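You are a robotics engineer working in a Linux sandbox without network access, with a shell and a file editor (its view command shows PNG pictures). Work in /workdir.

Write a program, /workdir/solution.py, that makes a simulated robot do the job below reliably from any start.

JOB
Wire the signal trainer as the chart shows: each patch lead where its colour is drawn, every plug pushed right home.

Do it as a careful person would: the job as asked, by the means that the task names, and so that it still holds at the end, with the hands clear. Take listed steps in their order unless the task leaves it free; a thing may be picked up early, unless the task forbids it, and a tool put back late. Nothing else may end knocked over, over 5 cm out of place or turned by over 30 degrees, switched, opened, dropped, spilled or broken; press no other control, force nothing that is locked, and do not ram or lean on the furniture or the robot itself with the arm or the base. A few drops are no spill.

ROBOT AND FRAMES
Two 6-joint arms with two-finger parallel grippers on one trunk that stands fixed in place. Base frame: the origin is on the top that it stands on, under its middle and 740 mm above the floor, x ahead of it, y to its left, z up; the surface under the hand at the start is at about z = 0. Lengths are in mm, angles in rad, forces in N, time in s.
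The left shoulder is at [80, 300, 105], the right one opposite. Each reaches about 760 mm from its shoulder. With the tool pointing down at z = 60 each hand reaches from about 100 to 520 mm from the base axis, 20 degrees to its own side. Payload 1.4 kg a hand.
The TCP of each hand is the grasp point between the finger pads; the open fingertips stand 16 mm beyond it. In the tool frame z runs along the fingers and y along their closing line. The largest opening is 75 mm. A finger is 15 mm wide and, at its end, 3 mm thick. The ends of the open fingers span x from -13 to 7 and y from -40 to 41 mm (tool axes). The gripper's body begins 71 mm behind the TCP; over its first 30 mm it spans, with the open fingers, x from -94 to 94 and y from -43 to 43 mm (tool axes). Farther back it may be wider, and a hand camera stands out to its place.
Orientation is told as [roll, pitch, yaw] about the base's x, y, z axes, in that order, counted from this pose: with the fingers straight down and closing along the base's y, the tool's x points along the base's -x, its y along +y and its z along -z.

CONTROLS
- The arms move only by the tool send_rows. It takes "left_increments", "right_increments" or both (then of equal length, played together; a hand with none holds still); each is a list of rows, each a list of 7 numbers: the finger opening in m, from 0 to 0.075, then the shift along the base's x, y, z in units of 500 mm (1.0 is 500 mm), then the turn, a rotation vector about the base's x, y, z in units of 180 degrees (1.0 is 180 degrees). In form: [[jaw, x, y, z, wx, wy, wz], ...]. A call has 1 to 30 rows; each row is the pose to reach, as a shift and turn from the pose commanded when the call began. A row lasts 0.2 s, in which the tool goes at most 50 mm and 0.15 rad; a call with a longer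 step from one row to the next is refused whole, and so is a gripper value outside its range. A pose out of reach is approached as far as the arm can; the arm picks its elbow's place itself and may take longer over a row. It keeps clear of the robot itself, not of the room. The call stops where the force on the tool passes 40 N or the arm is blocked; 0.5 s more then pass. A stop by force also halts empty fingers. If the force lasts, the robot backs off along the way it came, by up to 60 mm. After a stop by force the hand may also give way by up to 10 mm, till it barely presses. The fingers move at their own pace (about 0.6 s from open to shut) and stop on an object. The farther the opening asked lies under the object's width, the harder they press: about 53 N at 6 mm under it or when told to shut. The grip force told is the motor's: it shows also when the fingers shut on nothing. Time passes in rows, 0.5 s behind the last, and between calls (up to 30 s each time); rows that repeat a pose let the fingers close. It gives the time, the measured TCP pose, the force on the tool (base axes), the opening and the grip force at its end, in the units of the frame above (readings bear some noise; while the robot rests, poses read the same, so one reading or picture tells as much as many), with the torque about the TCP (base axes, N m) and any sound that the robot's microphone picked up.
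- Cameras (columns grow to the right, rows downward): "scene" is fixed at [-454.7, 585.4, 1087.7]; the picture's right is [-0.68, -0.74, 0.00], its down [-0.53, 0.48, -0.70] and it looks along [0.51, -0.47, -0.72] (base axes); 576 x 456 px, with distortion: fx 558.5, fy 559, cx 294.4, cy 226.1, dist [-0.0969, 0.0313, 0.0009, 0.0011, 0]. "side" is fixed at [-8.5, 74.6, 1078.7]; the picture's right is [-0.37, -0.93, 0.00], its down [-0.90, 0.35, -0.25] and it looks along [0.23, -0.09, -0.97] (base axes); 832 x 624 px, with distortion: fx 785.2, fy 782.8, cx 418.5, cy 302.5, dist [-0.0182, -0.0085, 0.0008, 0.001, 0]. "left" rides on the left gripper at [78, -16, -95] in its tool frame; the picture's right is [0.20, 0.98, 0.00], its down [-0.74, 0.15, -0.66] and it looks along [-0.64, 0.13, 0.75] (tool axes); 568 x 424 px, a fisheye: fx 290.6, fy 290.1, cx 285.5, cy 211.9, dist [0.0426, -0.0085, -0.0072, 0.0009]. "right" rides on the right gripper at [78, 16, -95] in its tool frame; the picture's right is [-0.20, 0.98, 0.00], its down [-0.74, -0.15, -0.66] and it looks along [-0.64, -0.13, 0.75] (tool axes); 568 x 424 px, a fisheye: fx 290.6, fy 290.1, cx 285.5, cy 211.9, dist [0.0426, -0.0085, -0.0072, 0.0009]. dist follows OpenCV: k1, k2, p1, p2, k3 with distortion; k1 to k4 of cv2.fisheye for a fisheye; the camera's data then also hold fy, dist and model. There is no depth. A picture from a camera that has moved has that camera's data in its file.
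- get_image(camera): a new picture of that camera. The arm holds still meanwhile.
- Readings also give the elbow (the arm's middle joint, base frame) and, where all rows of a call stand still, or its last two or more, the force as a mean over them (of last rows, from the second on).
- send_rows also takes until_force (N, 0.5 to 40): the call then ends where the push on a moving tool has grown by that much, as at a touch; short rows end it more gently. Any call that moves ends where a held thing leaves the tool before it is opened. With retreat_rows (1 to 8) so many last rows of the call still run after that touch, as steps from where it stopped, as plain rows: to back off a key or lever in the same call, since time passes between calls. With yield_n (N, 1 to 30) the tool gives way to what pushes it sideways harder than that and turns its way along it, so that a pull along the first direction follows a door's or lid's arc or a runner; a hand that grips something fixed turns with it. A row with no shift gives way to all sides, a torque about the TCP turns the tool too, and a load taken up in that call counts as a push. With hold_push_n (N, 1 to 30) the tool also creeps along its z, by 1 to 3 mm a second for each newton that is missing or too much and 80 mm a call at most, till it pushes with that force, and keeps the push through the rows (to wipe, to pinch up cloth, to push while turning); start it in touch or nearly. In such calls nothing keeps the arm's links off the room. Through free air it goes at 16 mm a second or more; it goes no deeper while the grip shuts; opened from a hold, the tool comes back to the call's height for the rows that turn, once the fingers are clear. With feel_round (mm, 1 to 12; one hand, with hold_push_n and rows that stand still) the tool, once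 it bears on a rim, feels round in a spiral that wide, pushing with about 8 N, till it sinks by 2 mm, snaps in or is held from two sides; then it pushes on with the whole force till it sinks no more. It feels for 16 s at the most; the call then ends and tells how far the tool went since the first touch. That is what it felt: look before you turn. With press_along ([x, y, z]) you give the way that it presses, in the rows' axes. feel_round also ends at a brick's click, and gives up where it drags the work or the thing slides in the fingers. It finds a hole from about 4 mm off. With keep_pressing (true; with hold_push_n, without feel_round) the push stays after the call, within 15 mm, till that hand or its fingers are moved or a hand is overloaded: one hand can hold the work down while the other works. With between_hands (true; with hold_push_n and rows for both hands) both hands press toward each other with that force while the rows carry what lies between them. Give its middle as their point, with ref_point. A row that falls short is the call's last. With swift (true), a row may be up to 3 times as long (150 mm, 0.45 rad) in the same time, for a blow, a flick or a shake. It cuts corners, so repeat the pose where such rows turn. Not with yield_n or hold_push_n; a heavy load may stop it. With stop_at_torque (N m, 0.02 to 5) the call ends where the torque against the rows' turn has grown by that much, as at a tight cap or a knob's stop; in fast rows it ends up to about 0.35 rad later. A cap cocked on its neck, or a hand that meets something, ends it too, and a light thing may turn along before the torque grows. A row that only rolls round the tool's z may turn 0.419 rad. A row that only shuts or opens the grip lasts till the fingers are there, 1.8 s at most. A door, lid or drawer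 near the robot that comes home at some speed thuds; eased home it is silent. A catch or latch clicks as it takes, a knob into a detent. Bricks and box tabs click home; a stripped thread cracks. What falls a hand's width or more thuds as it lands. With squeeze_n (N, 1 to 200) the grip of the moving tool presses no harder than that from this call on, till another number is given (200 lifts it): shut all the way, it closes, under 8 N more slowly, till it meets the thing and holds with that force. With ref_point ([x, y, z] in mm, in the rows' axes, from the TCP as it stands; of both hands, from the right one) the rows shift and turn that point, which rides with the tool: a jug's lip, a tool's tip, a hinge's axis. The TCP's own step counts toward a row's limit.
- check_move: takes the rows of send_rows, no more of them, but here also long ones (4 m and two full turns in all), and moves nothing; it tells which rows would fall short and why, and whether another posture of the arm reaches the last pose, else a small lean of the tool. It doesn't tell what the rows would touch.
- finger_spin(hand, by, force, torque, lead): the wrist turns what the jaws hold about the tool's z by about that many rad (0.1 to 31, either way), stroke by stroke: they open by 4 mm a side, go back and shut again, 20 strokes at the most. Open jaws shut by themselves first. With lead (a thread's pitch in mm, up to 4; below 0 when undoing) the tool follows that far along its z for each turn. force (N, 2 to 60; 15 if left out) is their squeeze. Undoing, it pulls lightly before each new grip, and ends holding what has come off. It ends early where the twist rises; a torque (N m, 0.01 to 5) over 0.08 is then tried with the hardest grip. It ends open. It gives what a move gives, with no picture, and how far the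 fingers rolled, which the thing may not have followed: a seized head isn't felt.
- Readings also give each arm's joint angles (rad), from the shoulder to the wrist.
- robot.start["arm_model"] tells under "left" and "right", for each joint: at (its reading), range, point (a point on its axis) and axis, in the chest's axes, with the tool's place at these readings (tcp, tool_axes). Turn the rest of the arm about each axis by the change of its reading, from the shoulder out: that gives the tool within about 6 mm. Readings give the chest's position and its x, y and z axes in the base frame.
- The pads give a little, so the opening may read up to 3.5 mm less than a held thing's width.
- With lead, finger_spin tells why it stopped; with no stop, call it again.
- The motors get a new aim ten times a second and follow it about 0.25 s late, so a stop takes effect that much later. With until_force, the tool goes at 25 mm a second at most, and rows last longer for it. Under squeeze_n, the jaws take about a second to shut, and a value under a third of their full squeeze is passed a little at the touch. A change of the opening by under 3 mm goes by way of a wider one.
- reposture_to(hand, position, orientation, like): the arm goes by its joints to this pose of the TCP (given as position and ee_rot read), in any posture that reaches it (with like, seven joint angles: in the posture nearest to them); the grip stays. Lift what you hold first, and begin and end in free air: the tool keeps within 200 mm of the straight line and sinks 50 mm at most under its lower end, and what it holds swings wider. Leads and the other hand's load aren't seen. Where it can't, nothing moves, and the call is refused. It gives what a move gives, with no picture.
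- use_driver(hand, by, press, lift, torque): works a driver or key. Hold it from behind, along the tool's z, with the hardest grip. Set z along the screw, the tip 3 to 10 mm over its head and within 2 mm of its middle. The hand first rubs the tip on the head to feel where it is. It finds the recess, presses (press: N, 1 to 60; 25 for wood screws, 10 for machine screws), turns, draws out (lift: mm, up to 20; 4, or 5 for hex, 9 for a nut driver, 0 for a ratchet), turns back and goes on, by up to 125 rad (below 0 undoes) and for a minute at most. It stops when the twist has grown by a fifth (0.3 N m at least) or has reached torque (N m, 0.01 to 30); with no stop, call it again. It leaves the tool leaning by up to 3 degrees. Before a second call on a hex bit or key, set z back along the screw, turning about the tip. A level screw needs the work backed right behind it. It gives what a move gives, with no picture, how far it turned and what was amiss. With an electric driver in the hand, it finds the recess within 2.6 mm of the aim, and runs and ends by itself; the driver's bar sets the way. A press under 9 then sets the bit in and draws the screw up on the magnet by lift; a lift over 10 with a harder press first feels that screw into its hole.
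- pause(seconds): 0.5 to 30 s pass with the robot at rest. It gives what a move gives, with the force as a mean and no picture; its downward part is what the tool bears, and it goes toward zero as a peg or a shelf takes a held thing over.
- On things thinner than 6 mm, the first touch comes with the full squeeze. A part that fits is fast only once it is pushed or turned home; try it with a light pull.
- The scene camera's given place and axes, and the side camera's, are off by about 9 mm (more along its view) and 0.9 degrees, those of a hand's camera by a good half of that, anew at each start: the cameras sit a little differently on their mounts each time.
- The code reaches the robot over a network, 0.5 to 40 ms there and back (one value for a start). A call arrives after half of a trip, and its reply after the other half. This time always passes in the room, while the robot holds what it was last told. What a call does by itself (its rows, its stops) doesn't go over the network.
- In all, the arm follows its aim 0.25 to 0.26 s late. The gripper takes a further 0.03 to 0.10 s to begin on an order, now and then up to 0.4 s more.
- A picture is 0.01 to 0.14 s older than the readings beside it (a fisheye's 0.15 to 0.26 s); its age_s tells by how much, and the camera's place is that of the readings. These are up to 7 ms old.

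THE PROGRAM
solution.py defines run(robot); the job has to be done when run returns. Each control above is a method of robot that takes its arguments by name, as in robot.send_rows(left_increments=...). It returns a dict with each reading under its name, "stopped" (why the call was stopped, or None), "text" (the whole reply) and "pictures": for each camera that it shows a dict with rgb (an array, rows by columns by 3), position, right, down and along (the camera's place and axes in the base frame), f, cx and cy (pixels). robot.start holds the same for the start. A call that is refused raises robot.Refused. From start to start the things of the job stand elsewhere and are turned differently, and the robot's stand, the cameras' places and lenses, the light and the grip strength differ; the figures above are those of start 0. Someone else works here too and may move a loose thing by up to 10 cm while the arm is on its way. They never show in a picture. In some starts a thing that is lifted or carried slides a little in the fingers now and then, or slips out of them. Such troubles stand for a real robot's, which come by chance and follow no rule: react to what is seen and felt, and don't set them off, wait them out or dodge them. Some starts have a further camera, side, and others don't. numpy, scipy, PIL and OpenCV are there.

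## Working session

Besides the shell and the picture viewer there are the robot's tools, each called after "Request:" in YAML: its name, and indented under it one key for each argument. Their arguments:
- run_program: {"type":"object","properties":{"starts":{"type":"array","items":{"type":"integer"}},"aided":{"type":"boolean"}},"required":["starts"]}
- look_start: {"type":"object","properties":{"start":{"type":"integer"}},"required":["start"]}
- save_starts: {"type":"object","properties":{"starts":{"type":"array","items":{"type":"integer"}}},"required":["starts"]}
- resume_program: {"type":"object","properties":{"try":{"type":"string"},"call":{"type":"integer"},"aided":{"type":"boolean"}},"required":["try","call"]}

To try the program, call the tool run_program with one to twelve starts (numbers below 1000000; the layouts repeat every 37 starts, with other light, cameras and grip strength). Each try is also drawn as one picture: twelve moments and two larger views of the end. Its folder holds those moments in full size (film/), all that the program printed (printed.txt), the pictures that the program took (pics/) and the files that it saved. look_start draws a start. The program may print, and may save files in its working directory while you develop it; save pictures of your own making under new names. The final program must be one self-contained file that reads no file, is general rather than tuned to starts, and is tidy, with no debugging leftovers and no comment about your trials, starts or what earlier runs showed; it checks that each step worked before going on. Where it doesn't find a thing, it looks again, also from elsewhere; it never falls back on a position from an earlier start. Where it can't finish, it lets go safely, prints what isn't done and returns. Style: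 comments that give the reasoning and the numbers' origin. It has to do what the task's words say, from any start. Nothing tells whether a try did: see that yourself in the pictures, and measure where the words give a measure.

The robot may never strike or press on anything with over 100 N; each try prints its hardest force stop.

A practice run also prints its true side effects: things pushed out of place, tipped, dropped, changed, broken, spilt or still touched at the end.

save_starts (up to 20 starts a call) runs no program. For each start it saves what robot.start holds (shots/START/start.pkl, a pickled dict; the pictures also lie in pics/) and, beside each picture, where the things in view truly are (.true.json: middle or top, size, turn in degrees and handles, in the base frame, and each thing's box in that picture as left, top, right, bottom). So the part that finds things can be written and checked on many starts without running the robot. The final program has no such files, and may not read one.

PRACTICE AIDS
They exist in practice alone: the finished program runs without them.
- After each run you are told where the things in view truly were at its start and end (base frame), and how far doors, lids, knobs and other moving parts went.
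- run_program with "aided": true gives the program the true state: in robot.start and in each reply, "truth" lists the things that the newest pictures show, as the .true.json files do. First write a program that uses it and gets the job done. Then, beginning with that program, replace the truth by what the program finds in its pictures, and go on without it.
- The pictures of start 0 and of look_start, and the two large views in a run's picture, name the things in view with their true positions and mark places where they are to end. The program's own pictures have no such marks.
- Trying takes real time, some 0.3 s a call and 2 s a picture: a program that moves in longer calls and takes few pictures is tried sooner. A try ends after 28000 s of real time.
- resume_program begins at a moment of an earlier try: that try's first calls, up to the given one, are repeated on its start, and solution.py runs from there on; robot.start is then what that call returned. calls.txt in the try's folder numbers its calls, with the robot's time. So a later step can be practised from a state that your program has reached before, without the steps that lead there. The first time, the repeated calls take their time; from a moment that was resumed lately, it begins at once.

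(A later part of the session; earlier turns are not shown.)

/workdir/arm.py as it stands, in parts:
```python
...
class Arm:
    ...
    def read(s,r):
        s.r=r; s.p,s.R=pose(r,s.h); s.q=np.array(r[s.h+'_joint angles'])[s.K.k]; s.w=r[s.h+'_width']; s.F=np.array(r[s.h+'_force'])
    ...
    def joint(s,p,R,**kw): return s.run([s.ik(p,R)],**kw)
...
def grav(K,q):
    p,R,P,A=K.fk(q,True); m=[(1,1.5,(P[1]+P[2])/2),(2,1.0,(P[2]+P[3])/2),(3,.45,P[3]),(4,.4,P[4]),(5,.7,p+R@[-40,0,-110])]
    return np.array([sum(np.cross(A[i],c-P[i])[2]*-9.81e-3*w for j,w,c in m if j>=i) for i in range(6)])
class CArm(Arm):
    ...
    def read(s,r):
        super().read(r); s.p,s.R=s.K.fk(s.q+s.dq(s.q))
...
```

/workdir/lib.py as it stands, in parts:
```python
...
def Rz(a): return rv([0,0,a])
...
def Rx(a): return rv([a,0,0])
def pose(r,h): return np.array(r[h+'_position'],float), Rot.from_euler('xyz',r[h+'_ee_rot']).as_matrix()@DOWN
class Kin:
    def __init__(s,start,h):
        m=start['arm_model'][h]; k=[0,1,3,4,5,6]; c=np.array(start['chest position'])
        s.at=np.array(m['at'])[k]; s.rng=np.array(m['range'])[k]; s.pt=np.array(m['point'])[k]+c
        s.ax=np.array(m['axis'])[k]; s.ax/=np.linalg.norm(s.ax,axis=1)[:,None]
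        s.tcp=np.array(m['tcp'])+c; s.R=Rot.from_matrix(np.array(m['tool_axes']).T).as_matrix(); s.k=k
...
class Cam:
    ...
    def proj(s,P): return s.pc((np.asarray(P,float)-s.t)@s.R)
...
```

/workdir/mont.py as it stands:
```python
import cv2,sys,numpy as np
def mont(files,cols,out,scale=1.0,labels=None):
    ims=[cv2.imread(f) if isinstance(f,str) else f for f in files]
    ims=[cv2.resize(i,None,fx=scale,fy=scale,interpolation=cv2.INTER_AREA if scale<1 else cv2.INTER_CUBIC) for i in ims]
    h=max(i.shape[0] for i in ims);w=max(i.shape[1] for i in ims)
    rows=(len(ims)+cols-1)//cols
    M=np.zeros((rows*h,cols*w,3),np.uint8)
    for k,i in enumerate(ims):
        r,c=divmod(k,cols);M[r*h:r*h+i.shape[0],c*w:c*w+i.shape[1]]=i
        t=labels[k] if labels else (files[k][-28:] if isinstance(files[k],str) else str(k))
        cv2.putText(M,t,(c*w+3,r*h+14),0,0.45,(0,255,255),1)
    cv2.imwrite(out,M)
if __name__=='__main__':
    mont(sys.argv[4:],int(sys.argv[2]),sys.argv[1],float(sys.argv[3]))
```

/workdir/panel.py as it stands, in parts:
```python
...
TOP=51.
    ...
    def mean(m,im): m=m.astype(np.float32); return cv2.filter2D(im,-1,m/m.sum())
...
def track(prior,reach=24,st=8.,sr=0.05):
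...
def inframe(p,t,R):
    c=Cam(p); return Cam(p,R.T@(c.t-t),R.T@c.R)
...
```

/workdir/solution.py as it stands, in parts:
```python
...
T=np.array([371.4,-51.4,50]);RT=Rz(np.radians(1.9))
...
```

```bash
mkdir -p /workdir/src; cd /workdir; cat > src/a_geom.py <<'E'
import cv2
import numpy as np
from scipy import ndimage
from scipy.optimize import least_squares
from scipy.spatial.transform import Rotation

UP = np.array([0., 0., 1.])
DOWN = np.diag([-1., 1., -1.])      # tool axes at roll = pitch = yaw = 0
DEG = np.pi / 180


# ---------------------------------------------------------------- geometry

def turn(axis, angle):
    """Rotation matrices about base axis 0, 1 or 2, for any array of angles."""
    angle = np.asarray(angle, float)
    i, j = (axis + 1) % 3, (axis + 2) % 3
    R = np.zeros(angle.shape + (3, 3))
    R[..., axis, axis] = 1
    R[..., i, i] = R[..., j, j] = np.cos(angle)
    R[..., j, i] = np.sin(angle)
    R[..., i, j] = -np.sin(angle)
    return R


def exp_rot(v):
    return Rotation.from_rotvec(v).as_matrix()


def log_rot(R):
    return Rotation.from_matrix(R).as_rotvec()


def inv(R):
    return np.swapaxes(R, -1, -2)


def apply(R, v):
    return (R @ np.asarray(v, float)[..., None])[..., 0]


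def vec(*parts):
    return np.stack(np.broadcast_arrays(*parts), -1).astype(float)


def norm(v):
    return np.linalg.norm(v, axis=-1)


def unit(v):
    return v / (norm(v)[..., None] + 1e-12)


def heading(angle):
    return vec(np.cos(angle), np.sin(angle), 0)


def bearing(v):
    return np.arctan2(v[..., 1], v[..., 0])


def wrap(angle):
    return (angle + np.pi) % (2 * np.pi) - np.pi


def combos(*axes):
    """Every combination of the given values, as one flat array for each axis."""
    return [a.ravel() for a in np.meshgrid(*axes, indexing='ij')]


def tool_axes(side, tilt):
    """Tool with its camera side toward the bearing `side`; tilt > 0 lifts that side."""
    return turn(2, np.asarray(side) + np.pi) @ turn(1, tilt) @ DOWN


class Kinematics:
    """Closed-form model of an arm: a yaw joint, three parallel pitch joints, two wrist joints."""
    USED = [0, 1, 3, 4, 5, 6]           # the third of the seven listed joints is fixed

    def __init__(self, start, hand):
        model, chest = start['arm_model'][hand], np.array(start['chest position'])
        at, self.range, points, axes = (np.array(model[k], float)[self.USED]
                                        for k in ('at', 'range', 'point', 'axis'))
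        # Turn the model to the posture with the upper arm upright and the tool straight down.
        chain = np.vstack([points, model['tcp']]) + chest
        change = np.array([0, 0, 1, 1, 1, 0]) * np.pi / 2 - at
        for i in range(5, -1, -1):
            chain[i + 1:] = (chain[i + 1:] - chain[i]) @ exp_rot(unit(axes[i]) * change[i]).T + chain[i]
        self.base = chain[0] * [1, 1, 0]
        wrist = vec(chain[5, 0], self.base[1], chain[4, 2])
        self.wrist = DOWN @ (wrist - chain[6])
        # Links in the arm's plane, as complex numbers (outward + i * up).
        self.links = np.diff(np.vstack([self.base, chain[1:4], wrist]) @ [1, 0, 1j])

    def plane(self, q):
        pitch = np.cumsum(q[..., :4] * [0, 1, 1, 1], -1) - np.array([0, 0, .5, 1]) * np.pi
        return np.cumsum(self.links * np.exp(-1j * pitch), -1), pitch[..., 3]

    def joints(self, q):
        """Places of shoulder, elbow, wrist pitch joint and wrist centre."""
        c = self.plane(q)[0]
        return self.base + c.real[..., None] * heading(q[..., :1]) + c.imag[..., None] * UP

    def forward(self, q):
        R = (turn(2, q[..., 0]) @ turn(1, self.plane(q)[1]) @ turn(0, np.pi / 2 - q[..., 4])
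             @ turn(2, -q[..., 5]) @ DOWN)
        return self.joints(q)[..., 3, :] - R @ self.wrist, R

    def inverse(self, p, R):
        w = p + R @ self.wrist - self.base
        yaw = bearing(w)
        M = turn(2, -yaw) @ R @ DOWN
        pitch = np.arctan2(M[..., 0, 2], M[..., 2, 2])
        shoulder, upper, fore, last = self.links
        c = np.hypot(w[..., 0], w[..., 1]) + 1j * w[..., 2] - shoulder - last * np.exp(-1j * pitch)
        bend = np.arccos(np.clip((abs(c) ** 2 - abs(upper) ** 2 - abs(fore) ** 2)
                                 / (2 * abs(upper * fore)), -1, 1))
        lean = np.angle((abs(upper) + abs(fore) * np.exp(-1j * bend)) * upper / c)
        elbow = bend + np.angle(fore / upper) + np.pi / 2
        return vec(yaw, lean, elbow, pitch + np.pi - lean - elbow,
                   np.pi / 2 + np.arcsin(np.clip(M[..., 1, 2], -1, 1)),
                   -np.arctan2(M[..., 1, 0], M[..., 1, 1]))

    def margin(self, q):
        """Distance (rad) to the nearest joint limit; a nearly stretched arm counts as one."""
        room = np.minimum(q - self.range[:, 0], self.range[:, 1] - q).min(-1)
        return np.minimum(room, q[..., 2] - .6)

    def jacobian(self, q, point):
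        """Motion (m/rad) of a point of the tool for each joint."""
        p, R = self.forward(q + 1e-4 * np.eye(7, 6))
        moved = p + R @ point
        return (moved[:6] - moved[6]).T * 10

    def gravity(self, q):
        """Rough weight torques (N m), from lumped masses (kg) along a light arm."""
        def energy(q):
            z = self.plane(q)[0].imag
            p, R = self.forward(q)
            return (z @ [.75, 1.25, .95, .4] + .7 * (p + R @ [-40, 0, -110])[..., 2]) * 9.81e-3
        e = energy(q[..., None, :] + 1e-4 * np.eye(7, 6))
        return (e[..., 6:] - e[..., :6]) / 1e-4


class View:
    """A picture with its lens and its place; the columns of R are right, down and along."""

    def __init__(self, picture, t=None, R=None):
        self.picture, self.rgb = picture, picture['rgb']
        self.t = np.array(picture['position'], float) if t is None else t
        self.R = R if R is not None else Rotation.from_matrix(
            np.array([picture[k] for k in ('right', 'down', 'along')]).T).as_matrix()
        self.focal = np.array([picture['f'], picture.get('fy', picture['f'])])
        self.centre = np.array([picture['cx'], picture['cy']])
        self.dist = np.array(picture.get('dist', np.zeros(5)), float)
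        self.fisheye = picture.get('model') == 'fisheye'

    def at(self, t, R):
        return View(self.picture, t, R)

    def within(self, t, R):
        """The same view, told in the frame that stands at (t, R)."""
        return self.at(R.T @ (self.t - t), R.T @ self.R)

    def lens(self, c):
        """Pixels of points in camera axes; points far outside the lens's field land off the picture."""
        x, y, z = c[..., 0], c[..., 1], c[..., 2]
        r = np.hypot(x, y) + 1e-9
        angle = np.arctan2(r, z)
        if self.fisheye:
            gain = angle * np.polyval(np.r_[self.dist[3::-1], 1], angle * angle) / r
            flat = np.where((angle < 1.25)[..., None], c[..., :2] * gain[..., None], 9)
        else:
            k1, k2, p1, p2, k3 = self.dist
            x, y = x / np.maximum(z, 1), y / np.maximum(z, 1)
            r2 = x * x + y * y
            gain = 1 + r2 * (k1 + r2 * (k2 + r2 * k3))
            flat = np.where((angle < .85)[..., None],
                            vec(x * gain + 2 * p1 * x * y + p2 * (r2 + 2 * x * x),
                                y * gain + 2 * p2 * x * y + p1 * (r2 + 2 * y * y)), 9)
        return flat * self.focal + self.centre

    def project(self, points):
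        return self.lens((points - self.t) @ self.R)

    def ray(self, uv):
        flat = (np.asarray(uv, float) - self.centre) / self.focal
        if self.fisheye:
            angle = r = norm(flat)
            for _ in range(8):
                angle = r / np.polyval(np.r_[self.dist[3::-1], 1], np.minimum(angle, 1.25) ** 2)
            c = np.concatenate([unit(flat) * np.sin(angle)[..., None], np.cos(angle)[..., None]], -1)
        else:
            flat = cv2.undistortPoints(flat.reshape(-1, 1, 2), np.eye(3), self.dist).reshape(flat.shape)
            c = unit(vec(flat[..., 0], flat[..., 1], 1))
        return c @ self.R.T

    def on_plane(self, uv, z):
        ray = self.ray(uv)
        return self.t + ray * (z - self.t[2]) / ray[..., 2:]


def sample(image, uv):
    """Bilinear values of an image at any array of pixels; 0 outside."""
    flat = uv.reshape(-1, 2).astype(np.float32)
    n = len(flat)
    flat = np.pad(flat, ((0, -n % 1024), (0, 0))).reshape(-1, 1024, 2)
    values = cv2.remap(image, flat, None, cv2.INTER_LINEAR)
    return values.reshape((-1,) + image.shape[2:])[:n].reshape(uv.shape[:-1] + image.shape[2:])


def grid(x0, x1, y0, y1, step, z=0.):
    return vec(np.arange(x0, x1, step)[:, None], np.arange(y0, y1, step), z)
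E
cat > t9.py <<'E'
exec(open('src/a_geom.py').read())
import pickle,lib,arm
D=pickle.load(open('runs/010_start0/cal.pkl','rb'))
K={h:Kinematics(D['start'],h) for h in('left','right')}
print(K['right'].links,K['right'].wrist,K['right'].base)
for h,q,lag,p,Rt,w,pic in D['v'][::3]:
    k=K[h]; pp,RR=k.forward(q); qi=k.inverse(p,Rt); p2,R2=k.forward(qi); v=View(pic)
    print(h,(pp-p).round(1),((qi-q)*1e3).round(1),abs(p2-p).max().round(6),(Rt.T@(v.t-p)).round(1),(k.gravity(q)-arm.grav(lib.Kin(D['start'],h),q)).round(2))
print(pic['position'],pic['right'])
E
python3 t9.py
```

```text
[ 20.  +104.9j   -0.06+264.06j 245.05 +59.95j  -0.   -74.02j] [ -43.96   -0.05 -166.23] [  60.1 -300.     0. ]
right [ 0.1 -0.2  0.2] [-0.1  0.7  0.1  0.2 -1.4 -0.1] 0.0 [ 77.6  17.4 -95.8] [ 0.   -0.15 -0.15 -0.15  0.    0.  ]
right [0.3 0.2 0.3] [ 1.  -0.7  1.6  0.1  1.   0.7] 0.0 [ 78.5  17.2 -95.6] [ 0.   -0.15 -0.15 -0.15  0.   -0.  ]
right [ 0.3 -0.1 -0.1] [ 0.8 -1.   0.7 -0.3 -0.1  0. ] 0.0 [ 78.5  17.4 -95.8] [ 0.   -0.15 -0.15 -0.15  0.    0.  ]
right [ 0.3  0.2 -0.2] [ 0.3 -1.   0.4  1.   0.1  1.7] 0.0 [ 79.1  16.2 -96.1] [ 0.   -0.15 -0.15 -0.15  0.    0.  ]
right [ 0.3 -0.   0.1] [ 0.1  0.9 -0.7  1.7 -1.   0.3] 0.0 [ 78.5  14.6 -95.6] [ 0.   -0.15 -0.15 -0.15  0.    0.  ]
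right [-0.1 -0.2 -0.1] [ 0.5 -0.  -0.3 -0.6  0.5  0.9] 0.0 [ 77.5  14.7 -95.9] [ 0.   -0.15 -0.15 -0.15  0.   -0.  ]
left [  0.  508.7  -0.1] [-2420.      0.6    -1.1     0.7  -538.2  2942.2] 0.0 [ 78.4 -16.6 -94.5] [ 0.   -0.15 -0.15 -0.15  0.   -0.  ]
left [ -0.2 618.4   0. ] [-2181.4     0.3    -0.5    -1.1  -253.6  1829.9] 0.0 [ 78.1 -16.  -94.8] [ 0.   -0.15 -0.15 -0.15  0.   -0.  ]
left [  0.5 636.8  -0. ] [-1739.4    -0.8     1.     -0.3   270.6   267.3] 0.0 [ 78.1 -15.4 -95.2] [ 0.   -0.15 -0.15 -0.15 -0.    0.  ]
left [ -0.1 445.2   0.1] [-1786.3     1.3    -1.1     2.3  -441.7 -1039.8] 0.0 [ 78.  -15.7 -94.4] [ 0.   -0.15 -0.15 -0.15  0.    0.  ]
left [ -0.1 531.7  -0.2] [-1689.4     0.5    -1.4     1.6  -463.8 -3200.3] 0.0 [ 77.4 -16.  -94.3] [ 0.   -0.15 -0.15 -0.15  0.    0.  ]
[221.6 -34.  217.9] [-0.8   0.56 -0.22]
```

```bash
cd /workdir; python3 - <<'E'
exec(open('src/a_geom.py').read())
import pickle
np.set_printoptions(precision=4,suppress=True,linewidth=150)
D=pickle.load(open('runs/010_start0/cal.pkl','rb'))
for k,v in D['start']['arm_model']['left'].items(): print(k,np.array(v).tolist())
print(D['v'][-1][-1]['right'],D['v'][-1][-1].keys())
for s in range(0,27,5):
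  d=pickle.load(open(f'shots/{s}/start.pkl','rb'))
  for h in('left','right'):
    R=Rotation.from_euler('xyz',d[h+'_ee_rot']).as_matrix()@DOWN; v=View(d['pictures'][h]).within(np.array(d[h+'_position']),R); print(h,v.t,log_rot(v.R),v.focal,v.rgb.shape)
E
```

```text
at [0.01204, 0.43686, 0.0, 1.33989, 1.37637, 1.55509, 0.01868]
range [[-2.58309, 3.01942], [-1.53589, 2.05949], [0.0, 0.0], [0.03491, 3.05433], [-1.53589, 1.53589], [0.03491, 3.10669], [-2.05949, 2.05949]]
point [[60.0, 300.0, -40.9], [80.0, 299.7, 0.0], [80.0, 299.7, 0.0], [191.7, 298.4, 239.2], [443.8, 295.4, 247.9], [482.4, 294.9, 173.4], [442.5, 294.9, 138.6]]
axis [[0.0, 0.0, -1.0], [0.012, 0.9999, 0.0], [0.0, 0.0, 0.0], [0.012, 0.9999, 0.0], [0.012, 0.9999, 0.0], [0.9999, -0.012, -0.0115], [0.0117, 0.0156, 0.9998]]
slides [False, False, False, False, False, False, False]
tcp [397.0, 292.5, 8.1]
tool_axes [[-0.9999, -0.0067, 0.0118], [-0.0069, 0.9999, -0.0155], [-0.0117, -0.0156, -0.9998]]
[-0.7591  0.6295 -0.1659] dict_keys(['position', 'right', 'down', 'along', 'f', 'cx', 'cy', 'fy', 'dist', 'model', 'age_s', 'rgb'])
left [ 77.6439 -15.6794 -94.5364] [-0.6002 -0.4897  1.3057] [290.6 290.1] (424, 568, 3)
right [ 79.2609  14.902  -95.1574] [-0.5154 -0.6357  1.6915] [290.6 290.1] (424, 568, 3)
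left [ 78.7193 -15.552  -94.4745] [-0.6002 -0.4895  1.3044] [290.6 290.1] (424, 568, 3)
right [ 76.7359  14.6234 -95.6408] [-0.5149 -0.6311  1.6906] [290.6 290.1] (424, 568, 3)
left [ 78.3229 -15.7564 -95.0848] [-0.5982 -0.4882  1.3025] [290.6 290.1] (424, 568, 3)
right [ 77.3596  15.4504 -94.9917] [-0.5142 -0.6327  1.6896] [290.6 290.1] (424, 568, 3)
left [ 77.4228 -16.7465 -94.6442] [-0.598  -0.4865  1.3052] [290.6 290.1] (424, 568, 3)
right [ 78.8666  17.68   -95.5218] [-0.5142 -0.6317  1.6905] [290.6 290.1] (424, 568, 3)
left [ 77.5588 -15.6893 -94.5954] [-0.5989 -0.4885  1.3031] [290.6 290.1] (424, 568, 3)
right [ 79.3226  15.6593 -95.3085] [-0.5163 -0.6328  1.6904] [290.6 290.1] (424, 568, 3)
left [ 77.5127 -16.7147 -94.8979] [-0.6004 -0.4891  1.3037] [290.6 290.1] (424, 568, 3)
right [ 78.8191  17.64   -95.5658] [-0.5152 -0.6316  1.6896] [290.6 290.1] (424, 568, 3)
```

```bash
cd /workdir; python3 - <<'E'
s=open('src/a_geom.py').read()
s=s.replace("""        # Turn the model to the posture""","""        self.range[0] = np.sort(self.range[0] * np.sign(axes[0, 2]))    # the left yaw reads mirrored
        # Turn the model to the posture""")
open('src/a_geom.py','w').write(s)
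E
cat > t9.py <<'E'
exec(open('src/a_geom.py').read())
import pickle,panel
np.set_printoptions(precision=1,suppress=True,linewidth=170)
PLAY=np.array([9,15,15,14,14,12])*1e-3
def fit(s,given,extra=0):
    t,yaw,st,O=pickle.load(open(f'v/obs{s}.pkl','rb')); hs=sorted({o[0] for o in O}); K={h:Kinematics(st,h) for h in hs}
    sig=np.r_[[.02,.015,.015,.03,.03,.03],[5]*3,[.007]*3,[1e-9,.002,.002,.006,.006,1e-9],[.002]*6,[3*extra+1e-9]*3,[.01*extra+1e-9]*3];NP=len(sig)
    dat={}
    for h in hs:
        o=[x for x in O if x[0]==h]; p=np.array([x[3] for x in o]);R=np.array([x[4] for x in o]); q=K[h].inverse(p,R)
        lag=np.array([x[2] for x in o])*([-1,1,1,1,-1,-1] if h=='left' else 1)
        V=[View(dict(x[5],rgb=None)) for x in o]; mt=np.array([v.within(a,b).t for v,a,b in zip(V,p,R)]); mR=np.array([v.within(a,b).R for v,a,b in zip(V,p,R)])
        if not given: mt[:]=mt.mean(0); mR[:]=Rotation.from_matrix(mR).mean().as_matrix()
        idx=np.concatenate([[i]*len(x[6]) for i,x in enumerate(o)]); S=np.concatenate([panel.SOCK[list(x[6])] for x in o]); uv=np.concatenate([[v[0] for v in x[6].values()] for x in o])
        dat[h]=q,K[h].gravity(q),np.clip(lag/PLAY,-1,1),mt,mR,idx,S,uv,V[0]
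    def f(x):
        r=[]
        for i,h in enumerate(hs):
            q,g,sg,mt,mR,idx,S,uv,V=dat[h]; y=x[4+NP*i:][:NP]*sig
            p,R=K[h].forward(q+y[:6]+y[12:18]*g-y[18:24]*sg); Q=exp_rot(y[27:30]); p=(p-K[h].base)@Q.T+K[h].base+y[24:27];R=Q@R
            ct=p+apply(R,mt+y[6:9]); cR=R@exp_rot(y[9:12])@mR
            P=S@turn(2,yaw+x[3]).T+t+x[:3]
            r.append((V.lens(apply(inv(cR[idx]),P-ct[idx]))-uv).ravel()/2)
        return np.concatenate(r+[x[4:]])
    r=least_squares(f,np.zeros(4+NP*len(hs)),x_scale=np.r_[10,10,10,.03,np.ones(NP*len(hs))]);x=r.x
    print('start',s,'given',given,'px',round(2*np.sqrt(np.mean(r.fun[:-NP*len(hs)]**2)),2),'T',t+x[:3],round((yaw+x[3])/DEG,2))
    for i,h in enumerate(hs):
        y=x[4+NP*i:][:NP]*sig; print('  ',h,'off',(y[:6]*1e3).round(),'mount',y[6:9].round(1),(y[9:12]*1e3).round(),'sag',(y[13:17]*1e3).round(1),'bl',(y[18:24]*1e3).round(1),*(['base',y[24:27].round(1),(y[27:]*1e3).round()] if extra else []))
for s in(0,1,7,13):
    fit(s,1);fit(s,0)
fit(0,0,1);fit(1,0,1)
E
time python3 t9.py
```

```text
start 0 given 1 px 0.49 T [369.8 -51.2  49.2] -0.82
   left off [-32.  11. -13. -55. -17.  29.] mount [-0.2 -2.2 -2.3] [-6. -2.  2.] sag [ 0.1 -0.2  5.8 -1.3] bl [ 3.3 -0.4 -0.1  1.1  2.   0.8]
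   right off [-10.   4.   2. -22.  38.  19.] mount [-4.7  3.2  3.6] [-0. -1.  0.] sag [-0.1  0.7  2.5  0.9] bl [2.9 0.1 0.1 0.7 2.7 0.2]
start 0 given 0 px 0.45 T [370.  -50.   50.2] -0.69
   left off [-30.   7. -11. -56. -17.  29.] mount [-0.3 -2.4 -3.2] [-6. -2.  2.] sag [ 0.2 -0.   6.  -0.8] bl [ 3.1 -0.2  0.   1.   1.8  0.9]
   right off [ -8.   0.   1. -17.  39.  19.] mount [-5.3  3.1  3.8] [-1. -1.  0.] sag [0.2 0.4 1.6 0.8] bl [2.6 0.2 0.1 0.6 2.4 0.1]
start 1 given 1 px 0.66 T [411.7 -51.2  50.6] -0.35
   left off [-13.   0.  -3.  20. -46. -18.] mount [ 1.  -0.8 -0.8] [ 7.  1. -1.] sag [ 0.8  0.8  8.9 -3.7] bl [2.4 1.4 0.3 1.4 4.2 0.3]
   right off [ 9. -3.  5.  6. 21. 40.] mount [-4.  -0.3 -4. ] [ 2. -4.  2.] sag [ 0.8  0.8  3.9 -0. ] bl [2.  1.3 0.2 0.5 2.8 0. ]
start 1 given 0 px 0.64 T [412.4 -50.7  49.8] -0.19
   left off [-12.   4.  -2.  17. -46. -19.] mount [ 1.4 -1.  -0.9] [ 7.  2. -1.] sag [ 0.6  0.7  8.3 -3.1] bl [2.1 1.1 0.1 1.3 3.3 0.3]
   right off [13. -2.  5.  5. 20. 40.] mount [-4.2 -1.  -3.1] [ 2. -3.  2.] sag [ 0.6  0.9  4.  -0.1] bl [ 2.1  1.2  0.3  0.4  3.  -0.1]
start 7 given 1 px 0.37 T [ 382.1 -335.9   55. ] 1.46
   right off [ 0. -7.  2. 40. 12. 14.] mount [-2.7  5.9 -1.6] [ 1. -0. -1.] sag [ 0.5  0.9  8.4 -0.9] bl [2.5 1.1 0.7 1.4 1.  0. ]
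start 7 given 0 px 0.37 T [ 379.5 -335.9   55.2] 1.43
   right off [ 0. -9. -1. 45. 10. 14.] mount [-2.3  5.5 -0.7] [ 1. -2. -1.] sag [ 0.7  0.6  7.5 -1.1] bl [ 2.4  0.9  0.8  1.5  1.3 -0.2]
start 13 given 1 px 0.38 T [ 394.6 -399.5   50. ] -1.32
   right off [  0.  -6.   1. -36. -12.  61.] mount [ 7.7 -1.  -8.7] [ 1. -1.  4.] sag [ 0.9  0.5  5.  -0.3] bl [ 1.6  0.9 -0.2  1.   1.6 -0.1]
start 13 given 0 px 0.34 T [ 393.3 -398.    48.5] -1.26
   right off [ -0.  -7.   4. -39. -12.  60.] mount [ 8.3 -1.  -8.4] [-0. -0.  4.] sag [ 0.9  0.8  4.6 -0.4] bl [1.7 1.  0.  1.  1.8 0.1]
start 0 given 0 px 0.37 T [369.9 -48.9  52.3] -0.56
   left off [-18.  -3.  -7. -55. -17.  30.] mount [ 0.2 -2.2 -3.8] [-5. -4.  2.] sag [ 0.6  0.1  4.7 -0.5] bl [2.8 0.2 0.2 0.9 2.2 1.1] base [-0.9 -1.3  0. ] [ 7. -8. -5.]
   right off [ -6.  -4.   1. -15.  39.  19.] mount [-5.3  2.9  3.6] [-2. -2.  0.] sag [0.5 0.4 1.8 0.2] bl [2.4 0.3 0.2 0.5 2.5 0.3] base [ 0.9  1.3 -0. ] [-2. -5. -1.]
start 1 given 0 px 0.55 T [412.5 -50.9  50.8] -0.13
   left off [-10.   6.  -3.  15. -44. -22.] mount [ 1.6 -0.8 -0.5] [ 7.  2. -1.] sag [ 0.3  0.3  5.3 -2.5] bl [ 2.3  1.2 -0.1  1.3  3.   0.6] base [ 0.   1.8 -0.3] [  9. -11.  -2.]
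   right off [10.  1.  6.  3. 17. 39.] mount [-4.2 -1.2 -2.5] [ 2. -3.  2.] sag [ 0.   0.6  2.3 -0. ] bl [ 2.5  1.1  0.2  0.5  3.  -0. ] base [-0.  -1.8  0.3] [-6. -7.  3.]
real	0m1.913s
user	0m3.585s
sys	0m0.066s
```

```bash
cd /workdir; python3 - <<'E'
import cv2,numpy as np
a=cv2.imread('runs/011_start0/pics/009_right.png')[120:260,240:540]
b=cv2.imread('runs/011_start0/pics/042_left.png')[10:150,268:568]
cv2.imwrite('v/a.png',cv2.resize(np.vstack([a,b]),None,fx=4,fy=4,interpolation=cv2.INTER_CUBIC))
E
```

```text
(no output)
```

View /workdir/v/a.png

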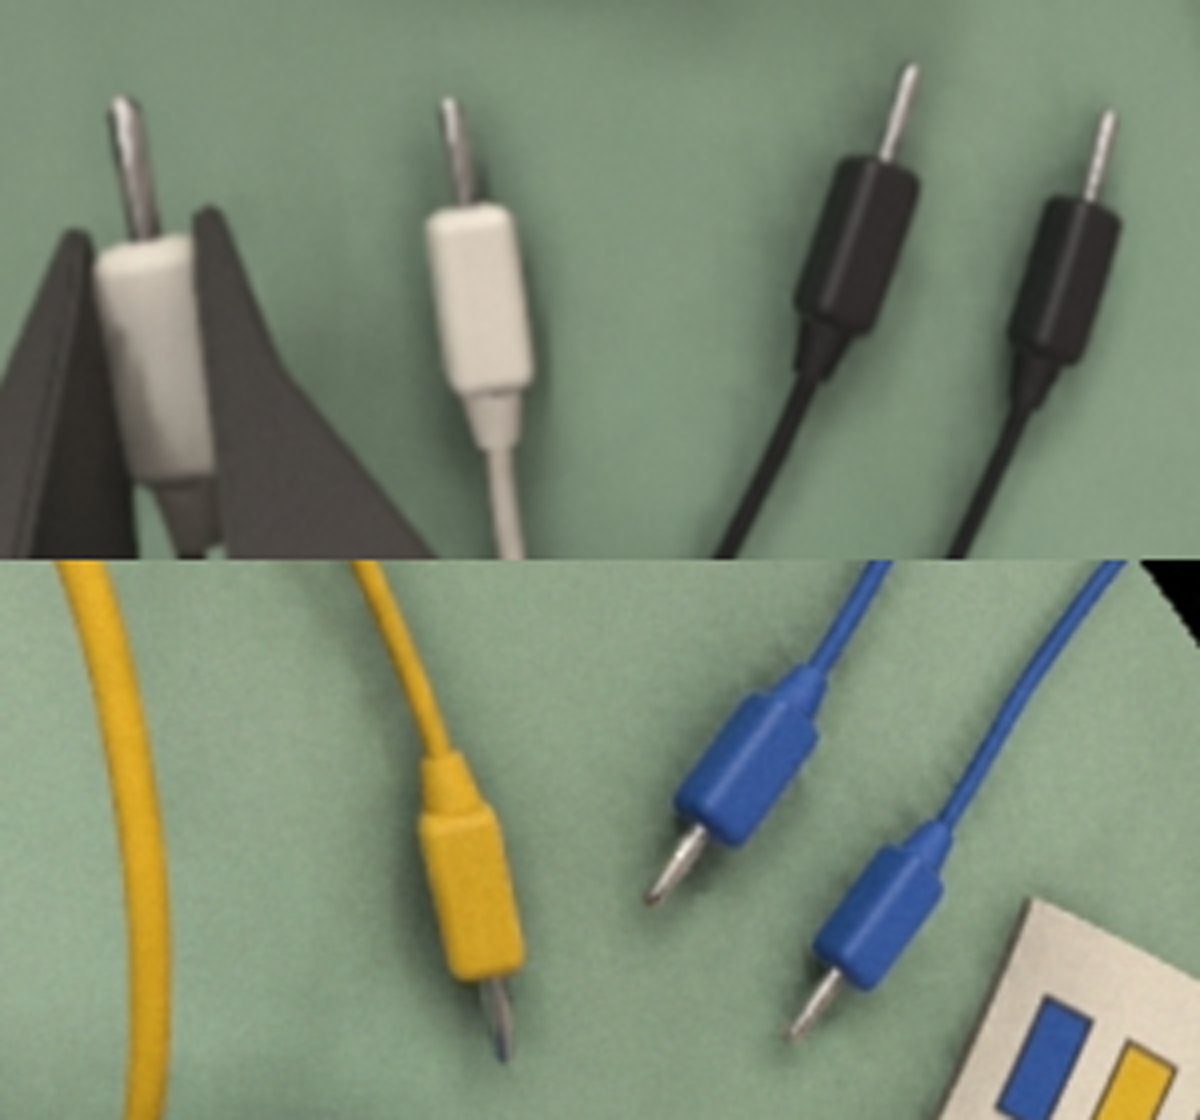

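```bash
cd /workdir; cat > t9.py <<'E'
from panel import *
import json
for s in(0,1,7,13):
    D=pickle.load(open(f'runs/010_start{s}/cal.pkl','rb')); t=D['t'];R=Rz(D['yaw'])
    tr=[x for f in os.listdir(f'shots/{s}/pics') if f.endswith('true.json') for x in json.load(open(f'shots/{s}/pics/'+f))['things'] if 'plug' in x['name']]
    for h,q,lag,p,Rt,w,pic in D['v'][::6]:
        c,o=track(inframe(pic,t,R),reach=50,st=30,sr=0.1)
        if c is None: continue
        v=sample(c.rgb,c.proj(grid(-110,20,-130,130,4.))).reshape(-1,3).astype(float); v=v[v.sum(1)>np.percentile(v.sum(1),50)]
        im=c.rgb.reshape(-1,3).astype(float); g=im[(im[:,1]>1.08*im[:,0])&(im[:,1]>60)]
        print(s,h,'white',np.median(v,0),'table',np.median(g,0),'mean',im.mean(0).round())
E
python3 t9.py; python3 - <<'E'
import pickle,cv2,numpy as np
ims=[]
for s in range(0,24):
    d=pickle.load(open(f'/workdir/shots/{s}/start.pkl','rb'))
    ims.append(cv2.resize(d['pictures']['right']['rgb'],None,fx=.55,fy=.55,interpolation=cv2.INTER_AREA))
im=np.vstack([np.hstack(ims[i:i+6]) for i in range(0,24,6)])
cv2.imwrite('/workdir/v/a.png',im[...,::-1])
E
```

```text
0 right white [192. 180. 166.] table [110. 126. 106.] mean [104. 104.  92.]
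0 right white [157. 146. 133.] table [127. 144. 123.] mean [112. 111.  98.]
0 right white [207. 195. 178.] table [109. 126. 106.] mean [132. 130. 116.]
0 left white [181. 170. 153.] table [134. 152. 127.] mean [120. 121. 105.]
0 left white [205. 193. 175.] table [109. 126. 105.] mean [127. 123. 109.]
0 left white [191. 178. 161.] table [132. 149. 126.] mean [137. 134. 118.]
1 right white [146. 145. 140.] table [ 87. 106.  95.] mean [80. 84. 80.]
1 right white [166. 165. 159.] table [ 92. 111. 101.] mean [ 96. 101.  96.]
1 right white [142. 140. 135.] table [75. 91. 81.] mean [88. 91. 86.]
1 left white [155. 144. 134.] table [113. 128. 112.] mean [108. 108.  98.]
1 left white [169. 158. 149.] table [107. 123. 111.] mean [115. 114. 106.]
1 left white [156. 145. 136.] table [123. 140. 123.] mean [122. 121. 110.]
7 right white [188. 184. 170.] table [118. 142. 121.] mean [116. 124. 112.]
7 right white [202. 199. 184.] table [130. 156. 134.] mean [136. 144. 129.]
7 right white [212. 210. 195.] table [127. 153. 130.] mean [132. 138. 125.]
13 right white [161. 158. 153.] table [ 93. 113. 101.] mean [101. 107. 102.]
13 right white [199. 196. 190.] table [109. 131. 121.] mean [133. 137. 134.]
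13 right white [188. 185. 180.] table [117. 141. 127.] mean [122. 128. 121.]
```

View /workdir/v/a.png

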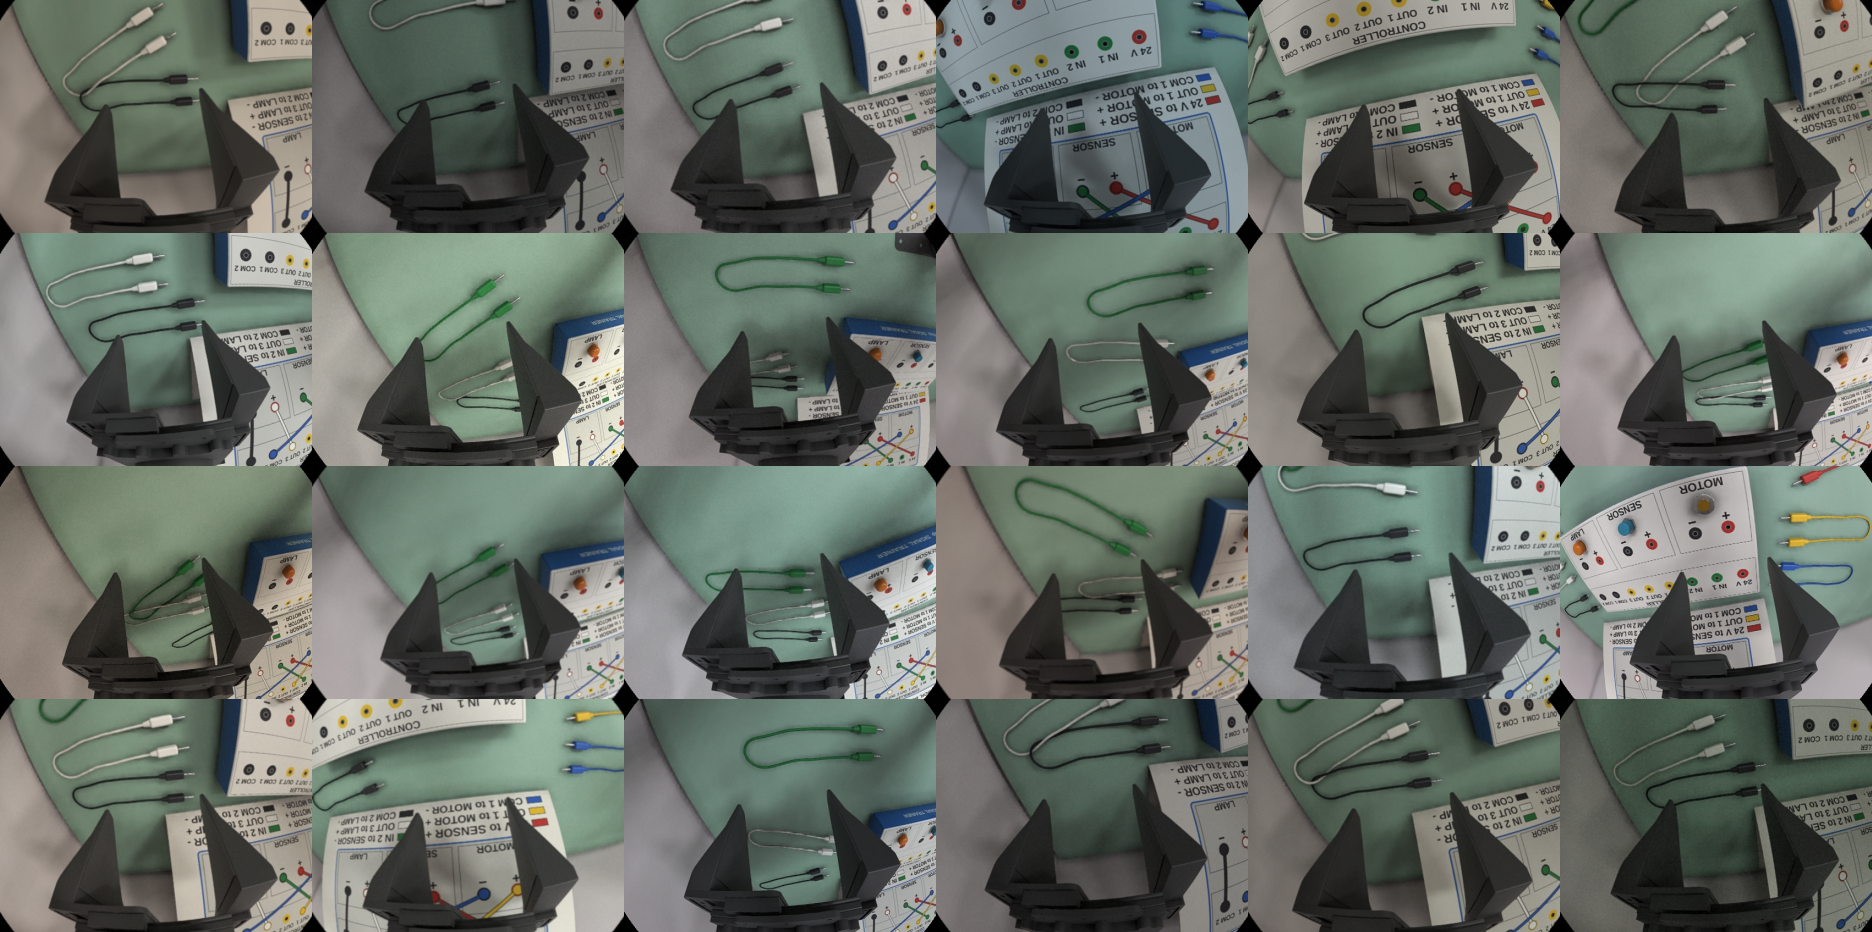

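```bash
cd /workdir; cat > t9.py <<'E'
from panel import *
from scipy.optimize import minimize
from mont import mont
ims=[]
for s in(0,1,7,13):
    D=pickle.load(open(f'runs/010_start{s}/cal.pkl','rb')); t=D['t'];R=Rz(D['yaw']); V=[]
    for h,q,lag,p,Rt,w,pic in D['v']:
        c,o=track(inframe(pic,t,R),reach=50,st=30,sr=0.1)
        if c is not None and len(o)>=8:
            g=cv2.cvtColor(c.rgb,cv2.COLOR_RGB2GRAY).astype(np.float32); m=(cv2.erode((cv2.medianBlur(g.astype(np.uint8),21)>0.6*np.percentile(g,80)).astype(np.uint8),np.ones((9,9))))
            V.append((c,(cv2.GaussianBlur(g,(0,0),1.2)-cv2.GaussianBlur(g,(0,0),5))*m))
    def pts(x,G): # x: distance of foot, yaw, lean
        return (G[...,:1]*np.array([np.sin(x[2]),0,np.cos(x[2])])+G[...,1:2]*np.array([0,1,0]))@Rz(x[1]).T+[x[0],0,-TOP]
    G=grid(30,150,-120,120,2.5)
    def f(x):
        P=pts(x,G); a=np.array([sample(g,c.proj(P)) for c,g in V]); return -((a.sum(0)**2).sum()-(a**2).sum())/(a**2).sum()
    best=min((f([d,y,l]),d,y,l) for d in range(50,160,6) for y in np.radians(range(-12,13,3)) for l in np.radians(range(10,41,6)))
    x=minimize(lambda x:f(x*[1,.01,.01]),np.array(best[1:])/[1,.01,.01],method='Nelder-Mead',options=dict(initial_simplex=np.array(best[1:])/[1,.01,.01]+np.eye(4,3)*3)).x*[1,.01,.01]
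    print(s,len(V),best[0],f(x),x[0],np.degrees(x[1:]))
    P=pts(x,grid(-20,330,-260,260,1.)); a=np.array([sample(c.rgb,c.proj(P)) for c,g in V]).astype(float); ok=a.max(-1)>0
    m=np.array([sample(cv2.medianBlur(c.rgb[...,1],21),c.proj(P))>100 for c,g in V]); a[~m]=np.nan
    ims.append(np.nan_to_num(np.nanmedian(a,0))[::-1,::-1,::-1].astype(np.uint8))
mont(ims,2,'v/a.png',1.5)
E
time python3 t9.py 2>&1 | grep -v Warn
```

```text
  ims.append(np.nan_to_num(np.nanmedian(a,0))[::-1,::-1,::-1].astype(np.uint8))
0 27 -14.389514 -14.893228 119.65318028374817 [ 0.17 30.56]
1 27 -13.538327 -15.708617 68.37030251322554 [-0.97 30.26]
7 14 -6.212391 -6.740515 102.91147386129444 [ 0.3  29.84]
13 14 -5.61432 -5.752149 144.72317507065236 [ 1.63 30.69]
real	0m42.315s
user	0m40.216s
sys	0m1.501s
```

View /workdir/v/a.png

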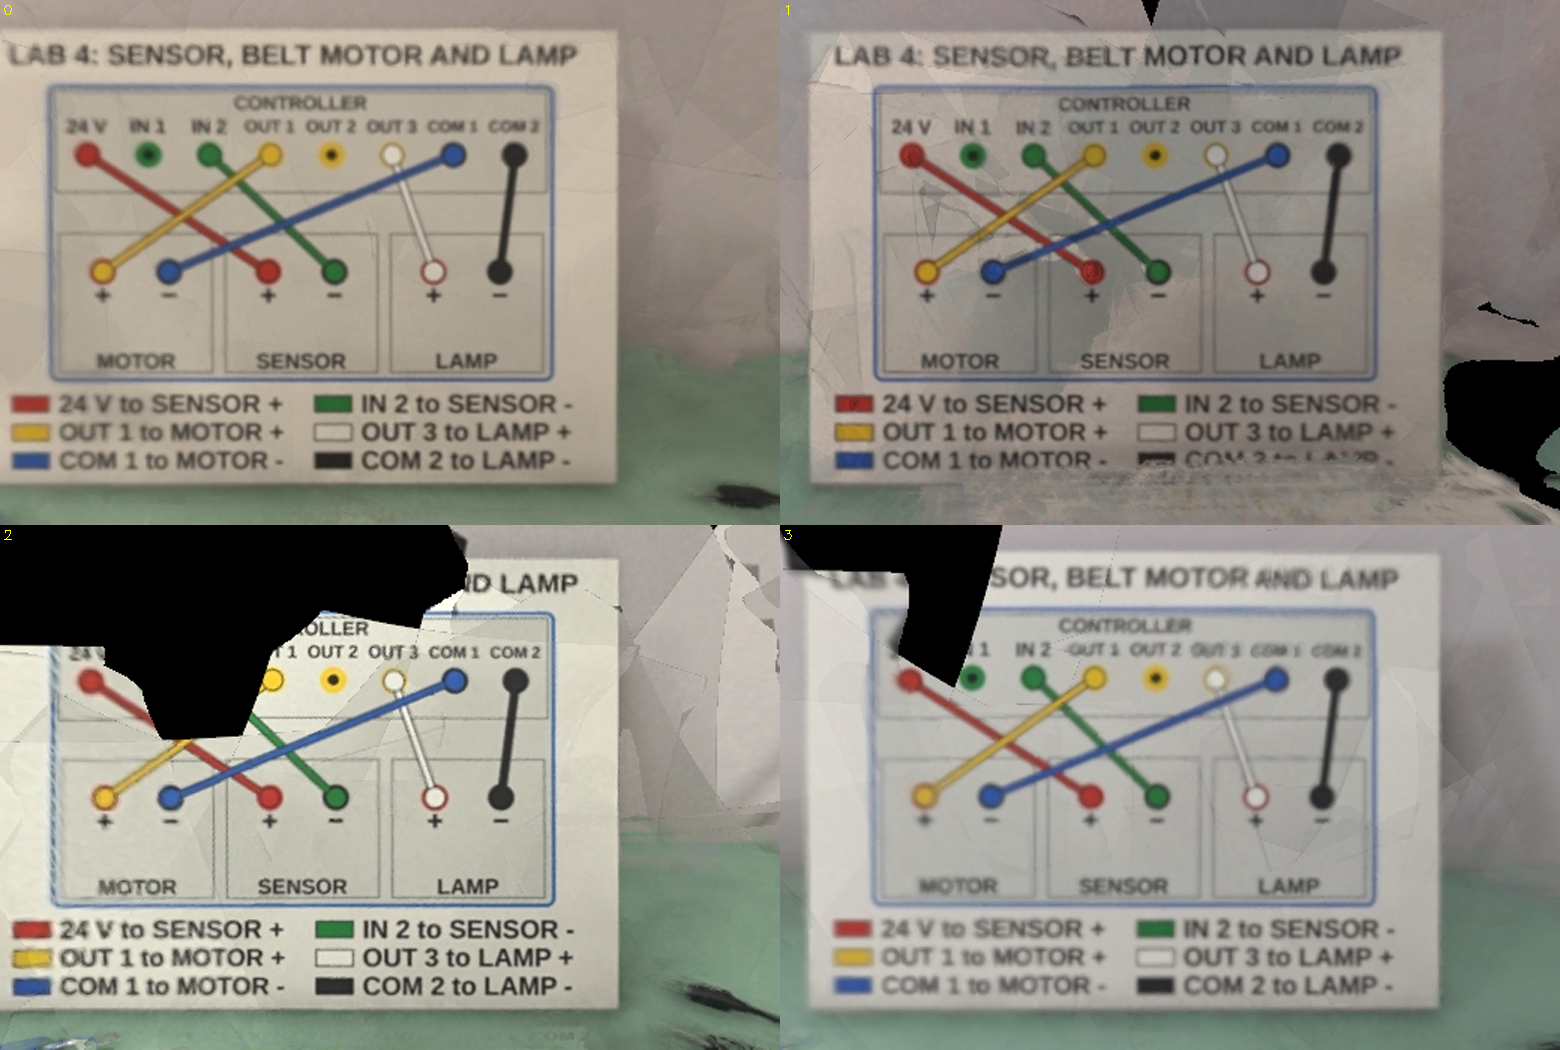

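```bash
cd /workdir; cat > t9.py <<'E'
import json,pickle,numpy as np,cv2,collections
np.set_printoptions(precision=2,suppress=True,linewidth=170)
C=collections.defaultdict(list)
for s in range(27):
    d=pickle.load(open(f'shots/{s}/start.pkl','rb'))
    for h in('left','right'):
        im=d['pictures'][h]['rgb'].astype(float)
        for t in json.load(open(f'shots/{s}/pics/000_{h}.true.json'))['things']:
            if 'plug' not in t['name']: continue
            l,tp,r,b=t['box']
            if min(l,tp)<5 or r>560 or b>230 or max(r-l,b-tp)<35: continue
            x,y=(l+r)//2,(tp+b)//2; c=np.median(im[y-2:y+3,x-2:x+3].reshape(-1,3),0)
            w=im[max(y-45,0):y+45,max(x-45,0):x+45].reshape(-1,3); tb=np.median(w,0)
            if tb[1]<tb[0]*1.02: continue
            k=np.log((c+4)/(tb+4)); C[t['name']].append([k[0]-k[1],k[2]-k[1],np.log(c.max()/tb.max())])
for k,v in C.items(): print(k,len(v),*np.percentile(v,[10,50,90],axis=0))
im=cv2.imread('runs/011_start0/pics/009_right.png')[...,::-1]
for n,(x,y) in dict(black=(458,180),finger=(320,260),finger2=(268,240),pin=(273,165),white=(280,210),table=(400,150),wall=(300,15)).items(): print(n,im[y,x])
E
python3 t9.py
```

```text
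Traceback (most recent call last):
  File "/workdir/t9.py", line 10, in <module>
    l,tp,r,b=t['box']
             ~^^^^^^^
KeyError: 'box'
```

```bash
cd /workdir; sed -i "s/if 'plug' not in t\['name'\]: continue/if 'plug' not in t['name'] or 'box' not in t: continue/" t9.py; python3 t9.py; head -c 900 shots/7/pics/000_right.true.json
```

```text
yellow banana plug 11 [ 0.35 -1.21  0.32] [ 0.39 -1.16  0.36] [ 0.41 -0.97  0.42]
blue banana plug 27 [-0.35  0.65  0.06] [-0.31  0.7   0.11] [-0.22  0.73  0.17]
white banana plug 17 [0.18 0.08 0.37] [0.2  0.09 0.47] [0.21 0.1  0.59]
green banana plug 21 [-0.66 -0.47 -0.22] [-0.58 -0.41 -0.17] [-0.42 -0.34 -0.1 ]
black [49 45 45]
finger [76 72 67]
finger2 [38 36 32]
pin [145 138 131]
white [172 165 153]
table [128 149 125]
wall [18 24 25]
{"time_s": 0.0, "things": [{"name": "red patch lead", "centre": [142.0, -73.0, 3.0], "corners": [[111.0, -16.0, 2.0], [143.0, -153.0, 6.0], [181.0, -143.0, 6.0], [140.0, -6.0, 2.0]], "top_z": 6.0}, {"name": "red banana plug", "centre": [149.0, -177.0, 6.0], "size": [12.0, 12.0, 51.0], "yaw": -80.0, "tilt": 90, "foot_top_z": [0.0, 12.0]}, {"name": "red banana plug", "centre": [188.0, -166.0, 6.0], "size": [12.0, 12.0, 51.0], "yaw": -83.0, "tilt": 90, "foot_top_z": [0.0, 12.0]}, {"name": "green patch lead", "centre": [247.0, -663.0, 3.0], "corners": [[195.0, -603.0, 6.0], [262.0, -726.0, 2.0], [289.0, -710.0, 2.0], [231.0, -585.0, 6.0]], "top_z": 6.0, "box": [196, 117, 327, 235]}, {"name": "green banana plug", "centre": [184.0, -581.0, 6.0], "size": [12.0, 12.0, 51.0], "yaw": -54.0, "tilt": 90, "foot_top_z": [0.0, 12.0], "box": [290, 73, 353, 123]}, {"name": "green banana plug", "centre": 
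```

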